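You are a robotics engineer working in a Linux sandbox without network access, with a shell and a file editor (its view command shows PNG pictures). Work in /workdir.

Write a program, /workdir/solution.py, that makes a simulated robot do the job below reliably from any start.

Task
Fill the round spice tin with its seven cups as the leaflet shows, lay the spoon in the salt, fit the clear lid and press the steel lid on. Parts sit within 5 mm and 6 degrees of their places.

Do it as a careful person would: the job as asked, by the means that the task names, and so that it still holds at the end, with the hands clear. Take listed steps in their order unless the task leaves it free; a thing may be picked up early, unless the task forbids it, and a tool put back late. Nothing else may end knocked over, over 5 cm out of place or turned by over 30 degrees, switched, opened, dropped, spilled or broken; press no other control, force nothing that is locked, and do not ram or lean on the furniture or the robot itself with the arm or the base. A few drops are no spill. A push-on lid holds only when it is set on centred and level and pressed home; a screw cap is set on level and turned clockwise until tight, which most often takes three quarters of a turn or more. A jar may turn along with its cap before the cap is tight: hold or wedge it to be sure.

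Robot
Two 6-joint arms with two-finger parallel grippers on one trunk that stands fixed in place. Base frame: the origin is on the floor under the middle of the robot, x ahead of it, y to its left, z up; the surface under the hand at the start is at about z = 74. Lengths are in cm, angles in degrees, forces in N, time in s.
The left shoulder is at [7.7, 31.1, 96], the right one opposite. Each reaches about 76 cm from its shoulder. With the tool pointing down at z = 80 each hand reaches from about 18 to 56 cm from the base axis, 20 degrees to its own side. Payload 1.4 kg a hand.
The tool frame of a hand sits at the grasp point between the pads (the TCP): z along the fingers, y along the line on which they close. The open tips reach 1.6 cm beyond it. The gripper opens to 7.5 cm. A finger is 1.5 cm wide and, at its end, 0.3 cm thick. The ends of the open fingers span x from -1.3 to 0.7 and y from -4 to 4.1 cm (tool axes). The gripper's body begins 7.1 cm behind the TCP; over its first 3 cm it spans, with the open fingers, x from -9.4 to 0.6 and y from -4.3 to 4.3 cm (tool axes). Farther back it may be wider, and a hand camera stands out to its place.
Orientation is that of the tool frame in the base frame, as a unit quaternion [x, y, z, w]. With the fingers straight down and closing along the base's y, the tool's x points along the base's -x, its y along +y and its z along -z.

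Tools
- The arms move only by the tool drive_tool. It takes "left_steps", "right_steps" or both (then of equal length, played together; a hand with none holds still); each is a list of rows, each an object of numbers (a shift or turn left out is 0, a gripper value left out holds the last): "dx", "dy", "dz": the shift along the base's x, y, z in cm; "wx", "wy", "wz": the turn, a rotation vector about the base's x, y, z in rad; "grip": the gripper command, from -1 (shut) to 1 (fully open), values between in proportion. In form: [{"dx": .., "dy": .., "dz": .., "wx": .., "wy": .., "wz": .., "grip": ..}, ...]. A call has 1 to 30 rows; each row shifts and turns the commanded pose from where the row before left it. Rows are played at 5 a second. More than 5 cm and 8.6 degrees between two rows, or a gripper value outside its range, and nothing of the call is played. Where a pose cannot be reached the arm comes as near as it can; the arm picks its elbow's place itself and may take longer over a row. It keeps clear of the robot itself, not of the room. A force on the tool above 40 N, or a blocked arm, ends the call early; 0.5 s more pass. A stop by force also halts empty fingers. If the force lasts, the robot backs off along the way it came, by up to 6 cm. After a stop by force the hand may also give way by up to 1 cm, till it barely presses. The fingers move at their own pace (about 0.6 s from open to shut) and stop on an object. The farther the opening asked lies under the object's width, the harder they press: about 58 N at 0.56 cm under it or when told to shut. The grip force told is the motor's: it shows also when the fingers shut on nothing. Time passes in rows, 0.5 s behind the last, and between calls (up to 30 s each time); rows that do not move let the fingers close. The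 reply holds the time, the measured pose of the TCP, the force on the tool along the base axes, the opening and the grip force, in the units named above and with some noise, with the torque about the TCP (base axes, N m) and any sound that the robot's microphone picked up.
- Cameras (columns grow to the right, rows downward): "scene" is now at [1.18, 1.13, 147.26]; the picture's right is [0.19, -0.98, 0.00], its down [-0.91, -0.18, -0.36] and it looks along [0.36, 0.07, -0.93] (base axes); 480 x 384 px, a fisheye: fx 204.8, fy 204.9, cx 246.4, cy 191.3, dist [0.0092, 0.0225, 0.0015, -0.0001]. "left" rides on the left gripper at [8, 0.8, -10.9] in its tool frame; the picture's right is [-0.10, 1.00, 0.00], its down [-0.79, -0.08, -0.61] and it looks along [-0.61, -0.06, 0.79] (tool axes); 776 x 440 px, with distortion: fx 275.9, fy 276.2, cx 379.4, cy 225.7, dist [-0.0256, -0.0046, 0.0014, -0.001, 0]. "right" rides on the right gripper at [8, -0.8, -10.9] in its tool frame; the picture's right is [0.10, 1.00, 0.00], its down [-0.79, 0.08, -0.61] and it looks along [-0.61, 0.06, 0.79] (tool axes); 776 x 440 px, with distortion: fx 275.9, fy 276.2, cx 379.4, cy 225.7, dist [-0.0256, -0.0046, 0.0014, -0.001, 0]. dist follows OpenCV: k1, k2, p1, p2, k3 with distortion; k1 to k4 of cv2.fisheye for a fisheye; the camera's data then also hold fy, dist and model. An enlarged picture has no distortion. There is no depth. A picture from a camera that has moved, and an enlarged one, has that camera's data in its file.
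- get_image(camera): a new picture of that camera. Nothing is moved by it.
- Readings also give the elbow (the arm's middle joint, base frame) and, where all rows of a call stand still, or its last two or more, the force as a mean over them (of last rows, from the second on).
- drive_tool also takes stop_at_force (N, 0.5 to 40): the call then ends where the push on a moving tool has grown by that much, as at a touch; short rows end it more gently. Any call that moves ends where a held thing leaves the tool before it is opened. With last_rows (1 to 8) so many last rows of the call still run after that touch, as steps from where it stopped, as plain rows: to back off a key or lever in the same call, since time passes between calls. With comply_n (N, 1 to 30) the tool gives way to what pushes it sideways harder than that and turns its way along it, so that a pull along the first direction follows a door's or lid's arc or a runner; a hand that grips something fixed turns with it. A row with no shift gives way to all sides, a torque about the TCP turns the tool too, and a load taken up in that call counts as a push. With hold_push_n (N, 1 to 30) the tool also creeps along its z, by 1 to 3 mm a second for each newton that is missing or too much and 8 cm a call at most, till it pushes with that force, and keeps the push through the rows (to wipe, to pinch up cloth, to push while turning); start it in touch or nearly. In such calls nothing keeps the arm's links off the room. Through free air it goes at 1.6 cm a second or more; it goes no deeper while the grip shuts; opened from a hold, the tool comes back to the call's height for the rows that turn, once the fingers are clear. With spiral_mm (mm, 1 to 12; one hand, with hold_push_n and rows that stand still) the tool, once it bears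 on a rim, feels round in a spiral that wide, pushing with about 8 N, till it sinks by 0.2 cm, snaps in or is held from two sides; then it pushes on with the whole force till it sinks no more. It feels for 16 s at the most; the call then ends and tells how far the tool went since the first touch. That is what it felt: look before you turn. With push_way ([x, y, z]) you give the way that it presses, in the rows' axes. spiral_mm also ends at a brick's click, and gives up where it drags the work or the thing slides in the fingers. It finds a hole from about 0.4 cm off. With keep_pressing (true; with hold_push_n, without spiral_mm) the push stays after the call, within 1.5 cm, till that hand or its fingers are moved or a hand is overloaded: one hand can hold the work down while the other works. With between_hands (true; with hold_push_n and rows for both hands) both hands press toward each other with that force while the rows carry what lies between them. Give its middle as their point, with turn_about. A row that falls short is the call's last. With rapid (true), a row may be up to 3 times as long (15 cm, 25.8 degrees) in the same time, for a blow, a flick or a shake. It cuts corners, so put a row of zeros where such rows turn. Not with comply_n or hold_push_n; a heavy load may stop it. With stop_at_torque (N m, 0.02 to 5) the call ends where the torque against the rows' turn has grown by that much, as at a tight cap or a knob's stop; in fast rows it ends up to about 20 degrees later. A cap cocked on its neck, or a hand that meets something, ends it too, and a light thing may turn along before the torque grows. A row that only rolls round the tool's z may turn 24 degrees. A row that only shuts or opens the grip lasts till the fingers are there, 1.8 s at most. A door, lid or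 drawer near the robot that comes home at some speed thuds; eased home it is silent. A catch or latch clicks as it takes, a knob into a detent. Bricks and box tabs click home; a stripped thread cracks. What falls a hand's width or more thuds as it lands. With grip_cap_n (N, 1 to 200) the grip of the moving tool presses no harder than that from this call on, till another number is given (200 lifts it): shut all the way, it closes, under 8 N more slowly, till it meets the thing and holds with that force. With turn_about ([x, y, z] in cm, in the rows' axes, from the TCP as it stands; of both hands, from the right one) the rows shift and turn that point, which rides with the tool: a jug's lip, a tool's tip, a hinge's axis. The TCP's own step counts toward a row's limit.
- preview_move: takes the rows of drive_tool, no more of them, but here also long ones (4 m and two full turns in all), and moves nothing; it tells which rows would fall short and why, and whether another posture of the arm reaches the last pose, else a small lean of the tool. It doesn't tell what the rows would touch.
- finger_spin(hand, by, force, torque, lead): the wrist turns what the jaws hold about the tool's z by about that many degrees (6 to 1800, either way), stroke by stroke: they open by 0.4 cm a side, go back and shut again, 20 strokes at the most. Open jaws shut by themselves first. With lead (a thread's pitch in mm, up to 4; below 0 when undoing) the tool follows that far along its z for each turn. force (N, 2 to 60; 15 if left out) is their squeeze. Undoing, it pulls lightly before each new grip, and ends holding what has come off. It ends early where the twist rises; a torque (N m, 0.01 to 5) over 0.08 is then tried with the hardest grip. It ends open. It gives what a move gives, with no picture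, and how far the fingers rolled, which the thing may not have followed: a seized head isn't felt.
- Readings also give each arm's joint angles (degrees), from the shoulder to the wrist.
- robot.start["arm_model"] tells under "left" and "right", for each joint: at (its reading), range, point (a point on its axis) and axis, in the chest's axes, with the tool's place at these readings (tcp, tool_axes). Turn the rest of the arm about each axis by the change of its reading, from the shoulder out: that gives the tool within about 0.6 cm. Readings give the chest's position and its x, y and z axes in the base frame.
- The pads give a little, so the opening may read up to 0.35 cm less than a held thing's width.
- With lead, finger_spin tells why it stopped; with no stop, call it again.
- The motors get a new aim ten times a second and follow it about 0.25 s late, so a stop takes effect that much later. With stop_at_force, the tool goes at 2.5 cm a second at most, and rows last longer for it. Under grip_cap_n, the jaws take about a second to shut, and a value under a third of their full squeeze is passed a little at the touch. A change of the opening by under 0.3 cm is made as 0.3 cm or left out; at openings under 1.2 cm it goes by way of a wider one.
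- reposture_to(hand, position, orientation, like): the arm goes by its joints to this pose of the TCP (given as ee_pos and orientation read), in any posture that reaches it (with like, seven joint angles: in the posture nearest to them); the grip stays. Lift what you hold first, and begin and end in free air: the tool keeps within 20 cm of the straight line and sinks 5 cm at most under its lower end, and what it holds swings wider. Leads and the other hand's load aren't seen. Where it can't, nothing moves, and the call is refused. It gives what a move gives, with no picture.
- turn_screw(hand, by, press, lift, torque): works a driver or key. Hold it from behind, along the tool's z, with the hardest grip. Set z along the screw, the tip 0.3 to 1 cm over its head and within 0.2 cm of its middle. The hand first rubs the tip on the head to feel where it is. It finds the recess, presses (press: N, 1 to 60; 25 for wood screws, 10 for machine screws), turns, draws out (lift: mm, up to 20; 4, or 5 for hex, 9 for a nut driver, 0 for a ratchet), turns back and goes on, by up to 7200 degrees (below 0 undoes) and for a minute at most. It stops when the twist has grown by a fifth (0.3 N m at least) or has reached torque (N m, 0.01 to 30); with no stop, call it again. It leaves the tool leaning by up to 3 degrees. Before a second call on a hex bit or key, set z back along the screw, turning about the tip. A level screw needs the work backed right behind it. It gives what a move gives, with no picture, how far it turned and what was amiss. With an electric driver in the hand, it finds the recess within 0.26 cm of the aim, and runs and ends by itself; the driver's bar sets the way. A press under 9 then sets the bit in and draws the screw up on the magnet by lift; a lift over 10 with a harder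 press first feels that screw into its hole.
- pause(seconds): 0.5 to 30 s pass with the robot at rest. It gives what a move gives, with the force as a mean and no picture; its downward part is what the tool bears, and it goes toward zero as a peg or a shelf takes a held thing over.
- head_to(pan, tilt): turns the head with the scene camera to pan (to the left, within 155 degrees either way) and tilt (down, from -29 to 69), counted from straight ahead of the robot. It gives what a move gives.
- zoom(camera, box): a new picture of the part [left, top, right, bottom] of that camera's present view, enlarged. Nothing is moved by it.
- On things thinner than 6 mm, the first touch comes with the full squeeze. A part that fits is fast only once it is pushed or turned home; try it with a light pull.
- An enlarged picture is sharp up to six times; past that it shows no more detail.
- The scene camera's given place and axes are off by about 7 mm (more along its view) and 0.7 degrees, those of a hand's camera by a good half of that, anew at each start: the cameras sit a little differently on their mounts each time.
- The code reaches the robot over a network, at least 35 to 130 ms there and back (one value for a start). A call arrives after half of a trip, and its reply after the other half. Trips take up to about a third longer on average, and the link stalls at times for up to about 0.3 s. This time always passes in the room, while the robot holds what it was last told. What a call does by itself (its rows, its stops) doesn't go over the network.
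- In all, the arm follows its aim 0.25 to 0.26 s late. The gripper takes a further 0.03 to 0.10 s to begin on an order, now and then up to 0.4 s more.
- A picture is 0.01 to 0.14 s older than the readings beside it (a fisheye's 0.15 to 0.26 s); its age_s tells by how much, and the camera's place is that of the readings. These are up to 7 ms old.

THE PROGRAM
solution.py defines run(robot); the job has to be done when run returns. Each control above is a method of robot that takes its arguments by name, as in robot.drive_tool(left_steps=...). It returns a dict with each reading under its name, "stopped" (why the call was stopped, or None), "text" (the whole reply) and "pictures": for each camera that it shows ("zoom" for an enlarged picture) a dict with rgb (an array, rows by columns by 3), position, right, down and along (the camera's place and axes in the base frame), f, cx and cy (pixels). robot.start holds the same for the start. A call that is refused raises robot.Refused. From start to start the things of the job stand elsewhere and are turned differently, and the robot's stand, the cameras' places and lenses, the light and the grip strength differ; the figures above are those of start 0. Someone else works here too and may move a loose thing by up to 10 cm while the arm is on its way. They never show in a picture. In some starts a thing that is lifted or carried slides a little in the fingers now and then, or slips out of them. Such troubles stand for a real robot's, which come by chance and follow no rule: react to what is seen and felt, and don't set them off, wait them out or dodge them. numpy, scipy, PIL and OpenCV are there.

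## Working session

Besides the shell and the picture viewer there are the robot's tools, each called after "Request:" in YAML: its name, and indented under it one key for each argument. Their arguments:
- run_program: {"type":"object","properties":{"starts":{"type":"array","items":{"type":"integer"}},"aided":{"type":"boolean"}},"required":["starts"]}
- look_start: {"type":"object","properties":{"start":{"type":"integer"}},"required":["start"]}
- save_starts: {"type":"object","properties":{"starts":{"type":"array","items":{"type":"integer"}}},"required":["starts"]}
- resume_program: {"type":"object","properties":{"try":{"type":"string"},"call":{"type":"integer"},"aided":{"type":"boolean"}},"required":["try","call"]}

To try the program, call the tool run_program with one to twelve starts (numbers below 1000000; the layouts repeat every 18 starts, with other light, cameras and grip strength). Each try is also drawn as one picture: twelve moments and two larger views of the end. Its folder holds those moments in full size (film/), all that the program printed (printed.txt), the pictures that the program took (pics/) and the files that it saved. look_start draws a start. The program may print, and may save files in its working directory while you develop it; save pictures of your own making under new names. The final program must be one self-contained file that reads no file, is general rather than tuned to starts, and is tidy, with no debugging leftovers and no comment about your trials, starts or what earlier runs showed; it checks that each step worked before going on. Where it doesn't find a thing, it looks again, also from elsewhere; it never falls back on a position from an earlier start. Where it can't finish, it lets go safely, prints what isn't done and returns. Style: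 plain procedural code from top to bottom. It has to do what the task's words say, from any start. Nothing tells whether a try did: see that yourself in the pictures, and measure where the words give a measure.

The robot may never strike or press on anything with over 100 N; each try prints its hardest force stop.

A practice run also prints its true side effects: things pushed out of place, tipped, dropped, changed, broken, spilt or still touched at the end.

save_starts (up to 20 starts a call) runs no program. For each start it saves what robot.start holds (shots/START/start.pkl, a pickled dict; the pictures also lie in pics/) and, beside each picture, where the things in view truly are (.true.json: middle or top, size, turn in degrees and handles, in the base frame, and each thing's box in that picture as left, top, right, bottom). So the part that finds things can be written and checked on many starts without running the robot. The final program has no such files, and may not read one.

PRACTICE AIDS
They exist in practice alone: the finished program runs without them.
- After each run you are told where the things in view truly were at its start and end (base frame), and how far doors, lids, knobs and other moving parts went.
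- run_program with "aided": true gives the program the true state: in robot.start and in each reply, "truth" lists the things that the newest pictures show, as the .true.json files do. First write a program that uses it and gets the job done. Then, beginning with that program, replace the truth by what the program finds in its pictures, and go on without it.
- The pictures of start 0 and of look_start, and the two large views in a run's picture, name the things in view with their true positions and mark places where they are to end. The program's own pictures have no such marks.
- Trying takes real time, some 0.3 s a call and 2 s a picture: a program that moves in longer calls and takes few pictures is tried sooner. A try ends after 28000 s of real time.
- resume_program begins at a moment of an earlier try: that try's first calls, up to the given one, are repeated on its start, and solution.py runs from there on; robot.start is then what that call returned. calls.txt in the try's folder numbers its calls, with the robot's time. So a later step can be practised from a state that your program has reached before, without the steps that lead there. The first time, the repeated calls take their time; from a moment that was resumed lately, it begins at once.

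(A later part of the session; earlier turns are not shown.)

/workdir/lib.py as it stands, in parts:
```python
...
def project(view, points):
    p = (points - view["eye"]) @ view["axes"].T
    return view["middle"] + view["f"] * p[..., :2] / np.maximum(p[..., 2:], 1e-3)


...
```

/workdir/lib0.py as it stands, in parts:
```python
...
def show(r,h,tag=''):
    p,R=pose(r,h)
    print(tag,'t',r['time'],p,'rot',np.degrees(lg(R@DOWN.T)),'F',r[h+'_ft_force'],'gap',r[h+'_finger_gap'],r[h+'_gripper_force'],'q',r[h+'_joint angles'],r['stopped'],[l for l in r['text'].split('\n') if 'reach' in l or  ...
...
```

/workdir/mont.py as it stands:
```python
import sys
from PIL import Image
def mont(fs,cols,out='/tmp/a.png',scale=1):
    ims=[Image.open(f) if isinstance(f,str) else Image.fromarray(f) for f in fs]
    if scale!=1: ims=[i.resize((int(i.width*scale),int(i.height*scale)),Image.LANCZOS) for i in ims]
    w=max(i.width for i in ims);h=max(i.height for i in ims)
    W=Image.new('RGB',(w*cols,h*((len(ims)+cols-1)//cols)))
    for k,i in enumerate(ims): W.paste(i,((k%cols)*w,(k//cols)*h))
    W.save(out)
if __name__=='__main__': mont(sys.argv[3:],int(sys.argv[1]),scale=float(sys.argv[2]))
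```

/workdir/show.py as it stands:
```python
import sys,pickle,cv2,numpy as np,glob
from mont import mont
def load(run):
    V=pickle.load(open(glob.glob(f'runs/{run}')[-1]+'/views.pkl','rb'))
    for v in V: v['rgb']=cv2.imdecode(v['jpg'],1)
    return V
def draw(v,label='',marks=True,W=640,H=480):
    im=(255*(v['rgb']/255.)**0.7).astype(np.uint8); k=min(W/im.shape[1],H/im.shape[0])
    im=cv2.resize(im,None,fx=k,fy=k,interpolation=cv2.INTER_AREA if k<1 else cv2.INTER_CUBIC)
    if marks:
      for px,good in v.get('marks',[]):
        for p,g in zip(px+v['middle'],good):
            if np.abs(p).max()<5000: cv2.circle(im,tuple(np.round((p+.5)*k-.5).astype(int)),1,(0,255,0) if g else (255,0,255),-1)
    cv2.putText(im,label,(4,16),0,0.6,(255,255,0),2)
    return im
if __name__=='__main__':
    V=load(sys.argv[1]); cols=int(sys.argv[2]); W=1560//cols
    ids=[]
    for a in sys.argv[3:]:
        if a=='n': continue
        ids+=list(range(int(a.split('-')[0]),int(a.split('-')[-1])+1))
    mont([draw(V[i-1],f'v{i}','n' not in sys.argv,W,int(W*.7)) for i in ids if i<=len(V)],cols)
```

```bash
cd /workdir && awk '$1>1435 && $1<1665' runs/018_start18/log.txt | grep -vE " go |cups |gap|fingers"| sed -E 's/ tin \[[^]]*\]$//; s/ +/ /g' | cut -c1-130 | awk '!/creep/ || ($1>1455 && $1<1468)' | head -75
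```

```text
1436.2 v233 truth [27.08 2.02 80.25] 4 149.00
1436.2 v234 held [-0.24 -0.07 -0.39] [-1.1 -0.87 -0. ] cover 0.48 0.71
1441.9 v235 fix [ 0.57 -0.18 0.45] [-4.67 -1.94 -0. ] cover 0.77
1441.9 v236 held [ 0.06 0.1 -0.04] [ 3.92 -0.68 -0. ] cover 0.44 0.71
1441.9 v236 room now 0.16 short 0.75 -90.00
1448.1 v237 fix [-0.09 -0.3 -0.04] [ 0.39 -0.17 3.71] cover 0.68
1448.1 v238 held [-0.13 0.02 0.17] [1.52 2.41 0. ] cover 0.43 0.71
1448.1 v238 stage 4.80 0.35 est [ 38.18 -11.27 81.92]
1448.1 v238 truth [ 38.11 -11.14 81.65] 2 -86.00
1450.7 v239 fix [-0.07 0.08 -0.05] [-0.19 -0.01 0.21] cover 0.68
1450.7 v240 held [ 0.01 0. -0.01] [ 0.42 -0.12 -0. ] cover 0.44 0.71
1450.7 v240 stage 4.80 0.12 est [ 38.45 -10.83 82.17]
1450.7 v240 truth [ 38.49 -10.63 81.95] 2 -90.00
1454.5 v241 fix [0.01 0.04 0.07] [ 0.1 -0.27 -0.01] cover 0.67
1454.5 v241 stage 2.40 0.10 est [ 38.36 -10.96 79.6 ]
1454.5 v241 truth [ 38.39 -10.83 79.35] 2 -90.00
1455.9 v241 creep [0.14 0.23 0.39] [-0.4 -0.7 -0.2]
1456.8 v241 creep [-0.02 -0.06 0.06] [-2.4 -0.2 -0.5]
1457.8 v241 creep [0.06 0.2 0.27] [ 0.3 1.2 -0.1]
1458.8 v241 creep [0.07 0.01 0.11] [-0.6 0.7 0.8]
1458.8 v241 down [-0.07 -0.01 -0.11] est [ 38.38 -11.27 77.99]
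1458.8 v241 truth [ 38.39 -11.13 77.75] 1 -90.00
1460.4 v241 truth [ 38.37 -11.23 77.35] 0 -89.00
1461.4 v241 creep [0. 0.04 0.19] [ 5.1 2.4 -2.2]
1462.4 v241 creep [0.08 0.07 0.06] [ 0.4 -0.1 -0.9]
1463.3 v241 creep [-0.09 -0.01 -0.07] [-0.1 -0.1 0.1]
1464.5 v241 creep [ 0.05 -0.01 -0.16] [ 0.7 -0.1 -0.5]
1465.7 v241 creep [-0.13 0.08 -0.1 ] [ 0.7 1. -0.5]
1466.9 v241 creep [-0.02 -0.01 -0.14] [ 0.3 0.1 -0.7]
1468.1 v241 truth [ 38.39 -11.33 77.35] 0 -90.00
1478.4 v242 in salt? 0.73 [-0.19 -0.15 0.13] -103.39 26.79
1478.4 v242 ==== little spice spoon left pitch 30 yaw 0 w 0.8 [1.91 0. 0. ] room 0.31 [ 38.24 -11.43 77.48] -103 -> [ 38.43 -11.28
1495.8 v243 fix [-0.19 0.13 -0.5 ] [1.92 0.49 0. ] cover 0.77
1506.6 v244 fix [ 0.17 -0.01 -0.3 ] [ 0.15 -0.23 -0.96] cover 0.73
1506.6 v244 stage 4.40 0.19 est [ 38.33 -11.45 81.46]
1506.6 v244 truth [ 38.38 -11.35 77.35] 0 -90.00
1508.9 v245 fix [ 0.05 0.1 -0.06] [-0.01 0.03 0.19] cover 0.76
1508.9 v245 stage 4.40 0.11 est [ 38.34 -11.44 81.9 ]
1508.9 v245 truth [ 38.38 -11.35 77.35] 0 -90.00
1512.8 v246 NOT SEEN 0.20 [ 0.27 -0.27 0.59]
1512.8 v246 truth [ 38.38 -11.35 77.35] 0 -90.00
1518.5 v246 truth [ 38.38 -11.35 77.35] 0 -90.00
1530.9 v247 in salt? 0.71 [-0.24 -0.18 0.21] -104.84 28.54
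1530.9 v247 ==== little spice spoon left pitch 25 yaw 0 w 0.8 [1.99 0. 0.17] room 0.28 [ 38.16 -11.46 77.56] -105 -> [ 38.4 -11.28
1547.7 v248 fix [-0.2 0.23 -0.44] [ 1.97 0.43 -0. ] cover 0.77
1559.3 v249 fix [ 0.1 -0.07 -0.23] [ 0.13 -0.26 -0.88] cover 0.80
1559.3 v249 stage 4.40 0.21 est [ 38.26 -11.59 81.64]
1559.3 v249 truth [ 38.35 -11.33 77.35] 0 -90.00
1561.6 v250 fix [-0.01 0.02 -0.06] [ 0.04 0.14 -0.13] cover 0.80
1561.6 v250 stage 4.40 0.08 est [ 38.23 -11.49 81.89]
1561.6 v250 truth [ 38.35 -11.33 77.35] 0 -90.00
1565.3 v251 fix [ 0.75 -0.26 0.1 ] [-0.37 -0.22 0. ] cover 0.50
1565.3 v251 stage 1.70 0.75 est [ 38.83 -11.83 79.17]
1565.3 v251 truth [ 38.35 -11.33 77.35] 0 -90.00
1567.7 v252 fix [ 0.19 0.25 -0.15] [ 0.61 -0.15 -0. ] cover 0.48
1567.7 v252 stage 1.70 0.28 est [ 38.29 -11.22 79.01]
1567.7 v252 truth [ 38.35 -11.33 77.35] 0 -90.00
1570.9 v253 fix [-0.55 0.35 0.14] [-0.51 0.09 0. ] cover 0.52
1570.9 v253 stage 1.70 0.66 est [ 37.54 -11.22 79.41]
1570.9 v253 truth [ 38.35 -11.33 77.35] 0 -90.00
1573.1 v254 fix [-0.05 0. 0. ] [-0.01 0.05 -0. ] cover 0.49
1573.1 v254 stage 1.70 0.14 est [ 38.05 -11.53 79.29]
1573.1 v254 truth [ 38.35 -11.33 77.35] 0 -90.00
1578.5 v254 truth [ 38.25 -11.33 77.35] 0 -90.00
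1580.3 v254 truth [ 38.49 -11.36 77.35] 0 -77.00
1587.0 v254 truth [ 38.49 -11.36 77.35] 0 -77.00
1599.3 v255 in salt? 0.73 [ 0.28 -0.01 -0.01] -78.54 2.63
1599.3 v255 ==== little spice spoon left pitch 20 yaw 0 w 0.8 [2.07 0. 0.35] room -0.05 [ 38.58 -11.38 77.34] -79 -> [ 38.3 -11.37
1620.7 v256 fix [ 0.04 0.41 -0.08] [ 2.61 0.25 -0. ] cover 0.87
1631.9 v257 fix [-0.02 0.04 -0.09] [ 0.05 -0.15 -1.19] cover 0.79
1631.9 v257 stage 4.40 0.21 est [ 38.47 -11.37 81.36]
1631.9 v257 truth [ 38.54 -11.37 77.35] 0 -77.00
1635.3 v258 fix [-0.01 -0.04 -0.03] [-0.07 -0.02 -0.1 ] cover 0.80
1635.3 v258 stage 4.40 0.09 est [ 38.58 -11.47 81.83]
1635.3 v258 truth [ 38.54 -11.37 77.35] 0 -77.00
```

```bash
cd /workdir && grep "in salt" runs/018_start25/log.txt; python3 - <<'E'
import show,numpy as np,cv2
from lib import *
from mont import mont
ims=[]
for run,k,c in (('018_start18',242,(38.4,-12.4)),('018_start25',148,(50.2,-24.2)),('017_start13',50,(53.7,-12.8))):
    V=show.load(run); v=V[k-1]; p=project(v,np.array([*c,77.3])).astype(int)
    ims.append(cv2.resize(v['rgb'][p[1]-45:p[1]+45,p[0]-45:p[0]+45],None,fx=4.4,fy=4.4,interpolation=cv2.INTER_CUBIC))
V=show.load('018_start18')
ims+=[show.draw(V[k-1],str(k),k>244,520,396) for k in (243,244,246)]
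mont(ims,3)
E
```

```text
 913.6 v136 in salt? 0.64 [-1.66 -2.97  1.66] 13.99 25.42
1007.4 v148 in salt? 0.74 [ 0.05 -0.04  0.  ] -93.46 4.61
```

View /tmp/a.png

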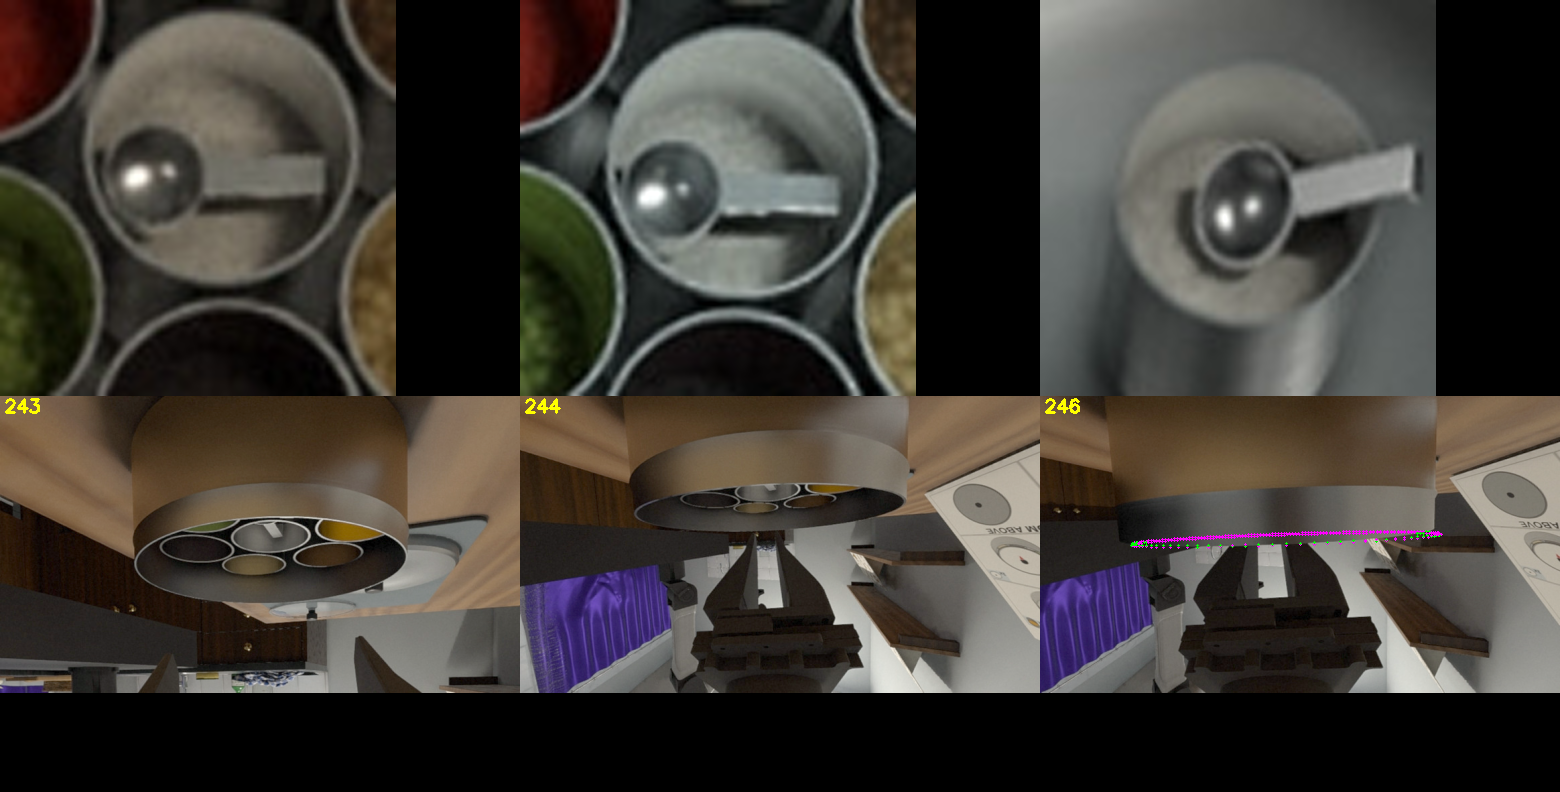

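```bash
cd /workdir && awk '$1>1785' runs/018_start18/log.txt | grep -E "lid down|lid seen|PRESS|truth|HELD" | sed -E 's/ +/ /g; s/"right joints.*\]"//' | cut -c1-150 | tail -24; for s in 18 25; do grep SURVEY runs/018_start$s/log.txt | tail -n +7 | head -2 | cut -c1-260; done; grep -E "down|room now" runs/018_start25/log.txt | cut -c1-80
```

```text
1788.9 v284 lid seen 0.84 tin 0.42 [ 0. -0.01 -0. ]
1788.9 v284 truth [ 38.44 -12.72 83.85] 1 -160.00 tin [39.5, -11.4, 77.4]
1794.9 v285 lid seen 0.85 tin 0.45 [-0.03 -0. 0. ]
1794.9 v285 truth [ 38.44 -12.62 84.45] 0 -160.00 tin [39.5, -11.4, 77.4]
1801.9 v286 lid down [-0.02 0.08 0.03] [-0.11 0.01] [1.0, 1.0, 0.6]
1801.9 v286 truth [ 38.44 -12.62 81.25] 0 -160.00 tin [39.5, -11.4, 77.4]
1804.0 v286 truth [ 38.34 -12.62 81.25] 0 -160.00 tin [39.5, -11.4, 77.4]
1808.1 v286 truth [ 38.34 -12.62 81.25] 0 -160.00 tin [39.5, -11.4, 77.4]
1836.8 v289 truth [ 38.34 -12.62 81.25] 0 -160.00 tin [39.5, -11.4, 77.4]
1839.3 v290 truth [ 38.34 -12.62 81.25] 0 -160.00 tin [39.5, -11.4, 77.4]
1848.1 v290 PRESS 3 [-0.03 -0.12 1.7 ] 5.03 [-1.2, -0.7, 6.7] None []
1848.1 v290 truth [ 38.44 -12.62 81.25] 0 -160.00 tin [39.5, -11.4, 77.4]
1853.7 v290 PRESS 30 [-0.09 -0.06 1.18] 3.42 [-4.7, 0.8, 29.8] None []
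1853.7 v290 truth [ 38.44 -12.62 81.25] 0 -160.00 tin [39.5, -11.4, 77.4]
1859.3 v290 PRESS 30 [-0.11 -0.12 0.96] 2.96 [-6.0, 2.1, 31.6] None []
1859.3 v290 truth [ 38.34 -12.62 81.25] 0 -160.00 tin [39.6, -11.4, 77.4]
1864.9 v290 PRESS 3 [ 0.03 -0.12 1.63] 3.89 [-2.7, 0.6, 6.0] None []
1864.9 v290 truth [ 38.34 -12.62 81.25] 0 -160.00 tin [39.6, -11.4, 77.4]
1864.9 v290 truth [ 38.34 -12.62 81.25] 0 -160.00 tin [39.6, -11.4, 77.4]
1870.0 v290 truth [ 38.34 -12.62 81.25] 0 -160.00 tin [39.6, -11.4, 77.4]
 451.0 v80  SURVEY [ 42.32 -13.23  80.8 ] 0.85 sal [ 0.18 -0.19] 0.66 fen [-0.35 -0.13] 0.70 chi [-0.05 -0.04] 0.93 tur [ 0.11 -0.04] 0.84
 528.8 v96  SURVEY [ 42.35 -13.25  80.8 ] 0.84 sal [ 0.2  -0.18] 0.62 fen [-0.34 -0.12] 0.71 chi [-0.03 -0.03] 0.93 tur [ 0.09 -0.03] 0.93 cum [-0.04 -0.14] 1.00
 467.5 v75  SURVEY [ 50.24 -24.19  80.8 ] 0.87 sal [-0.1  -0.05] 0.65 fen [0.18 0.07] 0.73 chi [0.34 0.01] 0.96 tur [ 0.18 -0.28] 0.81
 504.4 v78  SURVEY [ 50.2  -24.16  80.8 ] 0.88 sal [-0.08 -0.05] 0.64 fen [0.16 0.06] 0.73 chi [ 0.33 -0.  ] 0.96 tur [ 0.18 -0.3 ] 0.81
  65.8 v8   room now 0.60 short -0.05 5.00
  80.3 v13  down [-0.19  0.15  0.07] est [ 50.06 -24.05  78.32]
 137.3 v21  room now 0.18 short 0.15 95.00
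 162.4 v30  down [ 0.1  -0.11 -0.01] est [ 47.49 -19.35  78.44]
 292.0 v45  room now 0.18 short 0.05 35.00
 308.7 v51  down [ 0.16 -0.11  0.06] est [ 53.34 -19.35  78.41]
 428.9 v67  room now 0.21 short 0.25 -15.00
 449.7 v74  down [ 0.04 -0.01 -0.26] est [ 56.03 -24.25  78.29]
 609.2 v90  room now 0.20 short 0.25 -75.00
 626.2 v97  down [ 0.03  0.   -0.04] est [ 53.09 -29.2   78.51]
 742.0 v110 room now 0.24 short 0.45 50.00
 762.4 v117 down [-0.03  0.02 -0.12] est [ 47.34 -29.12  78.63]
 881.0 v129 room now 0.15 short 0.75 0.00
 895.0 v134 down [ 0.02  0.   -0.02] est [ 44.45 -24.15  79.03]
 972.5 v143 room now 0.37 short -0.05 -90.00
 989.0 v147 down [0.09 0.04 0.39] est [ 50.22 -23.01  77.69]
1049.5 v156 room now 0.54 short -0.05 45.00
1064.3 v159 down [ 0.02 -0.14  0.07] est [ 50.21 -24.31  78.72]
1131.0 v170 lid down [ 0.01 -0.06 -0.09] [-0.06 -0.14] [-2.5, -0.6, -0.6]
```

```bash
cd /workdir && f(){ awk -v a=$2 -v b=$3 '$1>a && $1<b' runs/018_start$1/log.txt | grep -vE " go |cups |fingers"| sed -E 's/ +/ /g; s/, /,/g' | cut -c1-110; echo; }; f 25 302 322; f 25 443 462; f 18 208 228
```

```text
 302.2 v49 creep [ 0. -0.12 -0.01] [ 0.2 -1.1 0.2]
 303.2 v49 creep [0.02 0.13 0.07] [-0.4 -0.4 -0.4]
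 303.2 v50 fix [-0. -0.09 -0. ] [0.01 0.12 0.1 ] cover 0.61
 303.2 v50 stage 1.50 0.19 est [ 53.23 -19.42 79.7 ]
 303.2 v50 truth [ 53.24 -19.5 79.7 ] 0 -126.00 tin [50.5,-23.7,77.4]
 305.4 v51 fix [-0.04 -0.15 0.03] [ 0.42 -0.72 -0.14] cover 0.62
 305.4 v51 stage 1.50 0.10 est [ 53.17 -19.33 79.83]
 305.4 v51 truth [ 53.24 -19.4 79.7 ] 0 -126.00 tin [50.5,-23.7,77.4]
 306.8 v51 creep [ 0.15 0. -0.24] [-1.8 -0.2 -0.7]
 307.7 v51 creep [-0. -0.03 0.05] [-1.3 0.8 0.8]
 308.7 v51 creep [-0.16 0.11 -0.06] [-0.6 0.2 0.7]
 308.7 v51 down [ 0.16 -0.11 0.06] est [ 53.34 -19.35 78.41]
 308.7 v51 truth [ 53.44 -19.3 78.3 ] 0 -126.00 tin [50.5,-23.7,77.4]
 310.5 v51 gap 5.85 5.85 0.10 [-0.6,-0.1,0.9]
 310.5 v51 truth [ 53.54 -19.3 78.3 ] 0 -126.00 tin [50.5,-23.7,77.4]
 311.7 v51 creep [-0.12 0.06 0.03] [ 2.3 0.5 -1.3]
 312.6 v51 creep [-0.19 -0.08 -0.27] [ 0. -0.1 -0.4]
 313.6 v51 creep [-0.14 -0.01 -0.12] [ 0.4 0.4 -1.7]
 314.8 v51 creep [ 0.01 0.02 -0.05] [-0.9 0.1 -1.7]
 316.0 v51 creep [-0.04 -0.06 -0.1 ] [-0.4 0.1 -1.5]
 317.2 v51 creep [-0.05 -0.06 -0.08] [-0.7 -0.1 -1.5]
 318.3 v51 creep [-0.06 0.01 -0.09] [-1.3 0.4 -1.6]
 318.3 v51 truth [ 53.54 -19.3 78.3 ] 0 -126.00 tin [50.5,-23.7,77.4]

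 443.5 v73 creep [ 0.03 -0.06 0.01] [-0.6 -0.5 0.3]
 444.4 v73 creep [ 0.12 0. -0.07] [-0.6 0.5 0.5]
 445.4 v73 creep [-0.06 -0.03 0.09] [ 5.3 0.4 -1.2]
 446.4 v73 creep [0.05 0.02 0.18] [-0.2 0.3 0.7]
 446.4 v74 fix [ 0. 0.06 -0.01] [-0.04 -0.06 -0.03] cover 0.72
 446.4 v74 stage 1.50 0.08 est [ 55.97 -24.22 79.61]
 446.4 v74 truth [ 56.02 -24.28 79.6 ] 0 118.00 tin [50.5,-23.7,77.4]
 447.7 v74 creep [ 0.01 -0.2 0.32] [ 6.1 1.7 -0.9]
 448.7 v74 creep [0.01 0.19 0.12] [-0.7 0.3 -0.4]
 449.7 v74 creep [-0.04 0.01 0.26] [-2.7 -1.6 0.7]
 449.7 v74 down [ 0.04 -0.01 -0.26] est [ 56.03 -24.25 78.29]
 449.7 v74 truth [ 56.22 -24.48 78.3 ] 0 118.00 tin [50.5,-23.7,77.4]
 451.4 v74 gap 5.85 5.88 0.00 [-1.5,-0.9,0.6]
 451.4 v74 truth [ 56.22 -24.48 78.3 ] 0 118.00 tin [50.5,-23.7,77.4]
 452.4 v74 creep [ 0. -0.06 0.2 ] [ 1. 0.3 -0.5]
 453.4 v74 creep [-0.08 0.12 -0.15] [-0.6 -0.9 -0.9]
 454.4 v74 creep [-0.06 -0.09 -0.1 ] [ 0.8 -0.3 -1.5]
 455.6 v74 creep [-0.02 -0.04 -0.22] [-2.9 -0.4 0.5]
 456.7 v74 creep [-0.05 0.1 -0.08] [-0.1 -0.3 -0.7]
 457.9 v74 creep [ 0.02 -0.06 0.03] [ 0. -1. -1.2]
 459.1 v74 creep [-0.06 0.04 -0.04] [-0.3 0.1 -1.9]
 459.1 v74 truth [ 56.22 -24.48 78.3 ] 0 118.00 tin [50.5,-23.7,77.4]

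 208.7 v40 creep [0.08 0.1 0.2 ] [-4.4 -1.2 0.8]
 209.7 v40 creep [-0.08 0.02 0.06] [ 0.2 -0.2 -0.5]
 210.7 v40 creep [0.03 0.1 0.16] [-1.3 -0.6 1. ]
 210.7 v41 fix [ 0.06 -0.05 0.05] [0.28 0.31 0. ] cover 0.64
 210.7 v41 stage 1.50 0.04 est [39.49 -8.27 79.8 ]
 210.7 v41 truth [39.19 -8.56 79.8 ] 1 -8.00 tin [43.5,-12.0,77.4]
 211.9 v41 creep [-0.03 0.11 0.12] [ 0.4 0.9 -0.5]
 212.9 v41 creep [0.02 0.1 0.17] [ 1. 0.5 -0.1]
 213.9 v41 creep [-0.03 -0.1 0.13] [ 0.3 -0.2 0.4]
 215.4 v41 creep [-0.01 0.07 0.04] [ 3.7 1.4 -0.1]
 215.4 v41 down [ 0.01 -0.07 -0.04] est [39.54 -8.36 78.22]
 215.4 v41 truth [39.19 -8.46 78.3 ] 0 -8.00 tin [43.5,-12.0,77.4]
 217.2 v41 gap 5.85 5.81 0.10 [0.5,0.1,0.4]
 217.2 v41 truth [39.19 -8.46 78.3 ] 0 -8.00 tin [43.5,-12.0,77.4]
 218.2 v41 creep [0.02 0.09 0.06] [2. 0.5 0.1]
 219.1 v41 creep [-0.08 -0.13 -0.18] [1.7 0.2 0. ]
 220.1 v41 creep [-0.11 -0.01 -0.21] [ 2.4 -0.3 -1.3]
 221.3 v41 creep [-0.04 0.02 -0.02] [-0.5 0.5 -0.6]
 222.5 v41 creep [-0.06 -0.07 -0.06] [-0.1 0.3 -0.5]
 223.7 v41 creep [-0.02 0. -0.2 ] [ 1.6 0.6 -1. ]
 224.8 v41 creep [-0.03 -0.15 -0.25] [ 0.6 -0.1 -0.6]
 224.8 v41 truth [39.19 -8.46 78.3 ] 0 -8.00 tin [43.5,-12.0,77.4]
```

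```bash
cd /workdir && wc -l src/* && cat src/10_base.py src/24_motion.py
```

```text
   35 src/05_dbg.txt
  173 src/10_base.py
  195 src/20_vision.py
   61 src/22_things.py
  138 src/24_motion.py
  217 src/25_survey.py
  101 src/30_hand.py
  125 src/40_plan.py
  155 src/50_handle.py
   62 src/60_cups.py
  112 src/70_spoon.py
  107 src/80_lids.py
   41 src/90_run.py
 1522 total
"""Fill the round spice tin as its leaflet shows, lay the spoon in the salt and put both lids on.

The head camera finds the things. Every grip and every setting down is then steered by the hand's
own camera, which measures the round rims against the fingertips. Lengths are in cm.
"""
import cv2
import numpy as np
from scipy.optimize import linear_sum_assignment
from scipy.spatial.transform import Rotation

UP, ZERO = np.array([0.0, 0.0, 1.0]), np.zeros(3)
HANDS = ("left", "right")
TABLE_Z = 74.0
SURVEY_X, SURVEY_Y = (12, 84), (-88, 56)

# The parts.
CUP_R, CUP_H, CUP_WALL = 2.7, 4.0, 0.14
TIN_R, TIN_H, TIN_WALL, TIN_FLOOR = 8.86, 6.8, 0.11, 0.3
BOARD_HALF, BOARD_H = 14.0, 0.8
LIDS = {"clear lid": {"top": 0.4, "knob": 1.7, "home": -2.1}, "steel lid": {"top": 1.35, "knob": 1.75, "home": 0.45}}
SPICE_TONES = {"salt": (4.9, -0.02, -0.04), "fennel": (4.11, -0.48, -0.5), "chilli": (3.66, -1.23, 0.52),
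               "turmeric": (4.11, -1.69, -0.66), "cumin": (3.68, -0.57, -0.05),
               "coriander": (4.34, -0.5, -0.16), "mustard": (3.34, -0.05, 0.01)}
WOOD = -0.22
SALT_DEPTH = 1.85
KNOB_WIDTH = 2.0
BOWL_R, HANDLE_END, HANDLE_HALF, SPOON_H = 1.05, 3.35, 0.4, 0.9

# The leaflet: the salt first, in the middle; then the ring, by bearing from straight ahead.
RING_R = 5.73
RING = {"fennel": 120, "chilli": 60, "turmeric": 0, "cumin": 300, "coriander": 240, "mustard": 180}
CUPS = ("salt",) + tuple(RING)
SPOON_BEARING = -90

# A finger, in tool axes: its straight edge, its end, and how it widens and thickens from there.
EDGE_X, END_Z, END_WIDTH, END_THICK, WIDENS, THICKENS = 0.7, 1.6, 1.07, 0.3, 0.89, 0.17
OPEN = 7.5

# Moving and looking.
HIGH = 89.0
TRUNK_X, TRUNK_Z = 15.0, 86.0
SLACK = np.array([0.17, 0.35, 0.1, 0.12, 0.17, 0.2])
STILL = {"dx": 0.0}
HEAD_POSES = ((-3, 56), (12, 50), (-18, 62))


# ---------------------------------------------------------------- geometry

def unit(v):
    v = np.asarray(v, float)
    return v / np.maximum(np.linalg.norm(v, axis=-1, keepdims=True), 1e-12)


def dot(a, b):
    return (a * b).sum(-1)


def size(v):
    return float(np.linalg.norm(v))


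def turn(vector):
    return Rotation.from_rotvec(vector).as_matrix()


def turn_vector(rot):
    return Rotation.from_matrix(rot).as_rotvec()


def angle(a, b):
    return float(np.degrees(np.arccos(np.clip(unit(a) @ unit(b), -1, 1))))


def swing(a, b):
    """The least turn that takes direction a to direction b."""
    return turn(unit(np.cross(a, b)) * np.radians(angle(a, b)))


def heading(degrees):
    a = np.radians(degrees)
    return np.stack([np.cos(a), np.sin(a), 0 * a], -1)


def spin(degrees):
    return turn(np.radians(degrees) * UP)


def bearing(v):
    return float(np.degrees(np.arctan2(v[1], v[0])))


def wrap(degrees):
    return (degrees + 180) % 360 - 180


def level(v):
    return np.asarray(v) * [1, 1, 0]


def basis(normal):
    u = unit(np.cross([0.0, 1.0, 0.0], normal))
    return u, np.cross(normal, u)


def circle(centre, normal, radius, count):
    a = np.arange(count)[:, None] * 2 * np.pi / count
    u, v = basis(normal)
    return centre[..., None, :] + radius * (np.cos(a) * u[..., None, :] + np.sin(a) * v[..., None, :])


def tool_turn(yaw, pitch):
    """The tool pointing down with its camera behind, then pitched ahead and turned to this heading."""
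    ahead, c, s = heading(yaw), np.cos(np.radians(pitch)), np.sin(np.radians(pitch))
    return np.stack([-c * ahead - s * UP, np.cross(UP, ahead), s * ahead - c * UP], -1)


def climb(score, limits):
    """The best point within +-limits, by a random search that narrows."""
    rng = np.random.default_rng(0)
    x = rng.uniform(-1, 1, (12000, len(limits))) * limits
    x = x[np.argsort(-score(x))[:24]]
    for spread in np.geomspace(0.15, 0.007, 14):
        y = x[:, None] + rng.normal(size=(len(x), 30, len(limits))) * limits * spread
        y[:, 0] = x
        s = score(y.reshape(-1, len(limits))).reshape(len(x), -1)
        x = y[np.arange(len(x)), s.argmax(1)]
    return x[s.max(1).argmax()]


# ---------------------------------------------------------------- the arms

def read_arm(model, chest):
    used = [0, 1, 3, 4, 5, 6]
    arm = {key: np.array(model[key], float)[used] for key in ("at", "range", "point", "axis")}
    arm.update(point=arm["point"] + chest, axis=unit(arm["axis"]), home=np.array(model["tcp"]) + chest,
               home_rot=Rotation.from_matrix(np.array(model["tool_axes"]).T).as_matrix())
    tcp, rot, points = forward(arm, [0, 0, 90, 0, 90, 0])
    wrist = np.array([points[4][0], points[4][1], points[5][2]])
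    fore = points[3] - points[2]
    arm.update(shoulder=np.array([*points[0][:2], points[1][2]]), stand_off=points[1][0] - points[0][0],
               upper=size(points[2] - points[1]), fore=size(fore), crank=np.arctan2(fore[2], fore[0]),
               link=wrist[0] - points[3][0], wrist=rot.T @ (wrist - tcp), sense=np.sign(arm["axis"][0][2]))
    return arm


def forward(arm, angles):
    rot, shift, points = np.eye(3), np.zeros(3), []
    for point, axis, at, q in zip(arm["point"], arm["axis"], arm["at"], angles):
        points.append(rot @ point + shift)
        step = turn(rot @ axis * np.radians(q - at))
        rot, shift = step @ rot, step @ (shift - points[-1]) + points[-1]
    return rot @ arm["home"] + shift, rot @ arm["home_rot"], points


def inverse(arm, pos, rot):
    """Joint angles for poses, and the room left to the nearest limit (below 0: out of reach)."""
    wrist = pos + rot @ arm["wrist"] - arm["shoulder"]
    out, z = unit(level(wrist)), rot[..., 2]
    dip = np.arctan2(-z[..., 2], dot(z, out))
    x = dot(wrist, out) - arm["stand_off"] - arm["link"] * np.cos(dip)
    h = wrist[..., 2] + arm["link"] * np.sin(dip)
    a, b, span = arm["upper"], arm["fore"], np.hypot(x, h)
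    bend = np.arccos(np.clip((span ** 2 - a * a - b * b) / (2 * a * b), -1, 1))
    lean = np.arctan2(x, h) - np.arctan2(b * np.sin(bend), a + b * np.cos(bend))
    elbow = bend + arm["crank"]
    under = -np.sin(dip)[..., None] * out - np.cos(dip)[..., None] * UP
    q = np.stack([arm["sense"] * np.arctan2(out[..., 1], out[..., 0]), lean, elbow,
                  dip - lean - elbow + np.pi / 2,
                  np.pi / 2 - arm["sense"] * np.arcsin(np.clip(dot(z, np.cross(UP, out)), -1, 1)),
                  arm["sense"] * np.arctan2(-dot(rot[..., 1], under), dot(rot[..., 0], under))], -1)
    q = np.degrees(q)
    room = np.minimum(q - arm["range"][:, 0], arm["range"][:, 1] - q).min(-1)
    return q, np.minimum(room, 6 * (a + b - span))


# ---------------------------------------------------------------- moving

def note(w, reply):
    """Keep what a reply tells of both hands."""
    for hand in HANDS:
        w[hand].update(pos=np.array(reply[hand + "_ee_pos"]), gap=reply[hand + "_finger_gap"],
                       rot=Rotation.from_quat(reply[hand + "_orientation"]).as_matrix())
    w["reply"] = reply  #DBG
    return reply


def play_rows(w, arm, rows, **options):
    reply = note(w, w["robot"].drive_tool(**{arm["hand"] + "_steps": rows}, **options))
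    if reply["stopped"]: dbg("STOPPED", reply["stopped"], reply[arm["hand"] + "_ft_force"])  #DBG
    return not reply["stopped"]


def pose_of(arm):
    """Where the tool truly is: its reading, set right by what a camera last saw."""
    return arm["pos"] + arm["offset"], arm["tilt"] @ arm["rot"]


def as_read(arm, pos, rot):
    return pos - arm["offset"], arm["tilt"].T @ rot


def forget_sightings(arm):
    """Go back to the usual error of the arm's readings, as before a move to another place."""
    arm.update(offset=np.median(arm["offsets"], 0), tilt=np.eye(3))


def drive(w, arm, path, step=2.5):
    """Lead the tool through poses as they would be read. Each joint is sent on by the slack that
    it must take up first. Tells whether the tool got through."""
    rows, pos, rot = [], arm["pos"], arm["rot"]
    joints, slack = inverse(arm, pos, rot)[0], arm["slack"]
    for next_pos, next_rot in path:
        last, joints = joints, inverse(arm, next_pos, next_rot)[0]
        slack = np.clip(slack + 4 * (joints - last), -SLACK, SLACK)
        plain, sent = forward(arm, joints), forward(arm, joints + slack - arm["slack"])
        next_pos, next_rot = next_pos + sent[0] - plain[0], sent[1] @ plain[1].T @ next_rot
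        move = np.r_[next_pos - pos, turn_vector(next_rot @ rot.T)]
        count = int(max(size(move[:3]) / step, size(move[3:]) / 0.12)) + 1
        rows += [dict(zip(("dx", "dy", "dz", "wx", "wy", "wz"), (move / count).tolist()))] * count
        pos, rot = next_pos, next_rot
    rows.append(STILL)
    done = all(play_rows(w, arm, rows[i:i + 30]) for i in range(0, len(rows), 30))
    arm["slack"] = np.clip(slack + joints - inverse(arm, arm["pos"], arm["rot"])[0], -SLACK, SLACK)
    arm["parked"] = False
    return done


def off_by(arm, pos, rot):
    """How far the tool is from a pose; height counts for less, and a degree for 0.08 cm."""
    now_pos, now_rot = pose_of(arm)
    return max(size((pos - now_pos) * [1, 1, 0.4]), 0.08 * np.degrees(size(turn_vector(rot @ now_rot.T))))


def go(w, arm, pos, rot, within):
    """Go to a pose in free air, and make up for what the soft joints leave short."""
    for _ in range(5):
        if off_by(arm, pos, rot) < within:
            break
        if not drive(w, arm, [as_read(arm, pos, rot)]):
            return False
    dbg("go", _, pos - pose_of(arm)[0], "%.2f" % off_by(arm, pos, rot))  #DBG
    return True


def creep(w, arm, pos, rot, step=0.7):
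    """Go straight to a pose in short steps, each set right by the readings. Ends where it is held up."""
    start = pose_of(arm)[0]
    count, way, short = int(size(pos - start) / step) + 1, unit(pos - start), 0.0
    for k in range(1, count + 1):
        aim, was_short = start + (pos - start) * k / count, short
        if not drive(w, arm, [as_read(arm, aim, rot)], step=1.0):
            return False
        short = (aim - pose_of(arm)[0]) @ way
        dbg("  creep", aim - pose_of(arm)[0], np.array(w["reply"][arm["hand"] + "_ft_force"]))  #DBG
        if short > 0.45 and was_short > 0.25 and way[2] < 0:
            dbg("HELD UP", size(pos - pose_of(arm)[0]))  #DBG
            return False
    return True


def rise(w, arm, by, step=0.7):
    pos, rot = pose_of(arm)
    return creep(w, arm, pos + by * UP, rot, step)


def push_down(w, arm, force, rows, **options):
    """Let the tool sink till it pushes with this force."""
    return play_rows(w, arm, [STILL] * rows, hold_push_n=force, push_way=[0, 0, -1], **options)


def within_reach(arm, pos, rot):
    """The position, drawn toward the shoulder as far as the arm needs to reach it with ease."""
    options = pos - np.arange(0, 12, 0.25)[:, None] * unit(level(pos - arm["shoulder"]))
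    return options[np.argmax(inverse(arm, options, rot)[1] > 4)]


def yaw_of(rot):
    return bearing(rot[:, 1]) - 90


def travel(w, arm, pos, rot):
    """Rise clear of everything, swing round the shoulder and come down to a pose."""
    pos, rot = as_read(arm, pos, rot)
    ends, leans = [], []
    for p, r in ((arm["pos"], arm["rot"]), (pos, rot)):
        out = level(p - arm["shoulder"])
        ends.append([bearing(out), size(out), max(p[2], HIGH), wrap(yaw_of(r) - bearing(out))])
        leans.append(spin(-yaw_of(r)) @ r)
    first, change, lean = np.array(ends[0]), np.diff(ends, axis=0)[0], turn_vector(leans[1] @ leans[0].T)
    count = int(max(abs(change[0]) / 3, abs(change[1]) / 2.3, abs(change[0] + change[3]) / 6.5, size(lean) / 0.1)) + 1
    path = []
    for part in np.linspace(0, 1, count + 1):
        way, out, z, yaw = first + part * change
        r = spin(way + yaw) @ turn(part * lean) @ leans[0]
        path.append((within_reach(arm, level(arm["shoulder"]) + out * heading(way) + z * UP, r), r))
    return drive(w, arm, path + [(within_reach(arm, pos, rot), rot)], step=3.0)


def set_gap(w, arm, gap, force=20):
    play_rows(w, arm, [{"grip": float(np.clip(2 * gap / OPEN - 1, -1, 1))}] + [STILL] * 4, grip_cap_n=force)
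    dbg("gap", gap, arm["gap"], w["reply"][arm["hand"] + "_gripper_force"], w["reply"][arm["hand"] + "_ft_force"])  #DBG


def park(w, arm):
    """Take an empty hand out of the head camera's view."""
    if not arm["parked"] and not arm["loaded"]:
        side = np.sign(arm["shoulder"][1])
        forget_sightings(arm)
        travel(w, arm, np.array([14, 52 * side, 97]), tool_turn(70 * side, 0))
        set_gap(w, arm, OPEN)
        arm["parked"] = True
```

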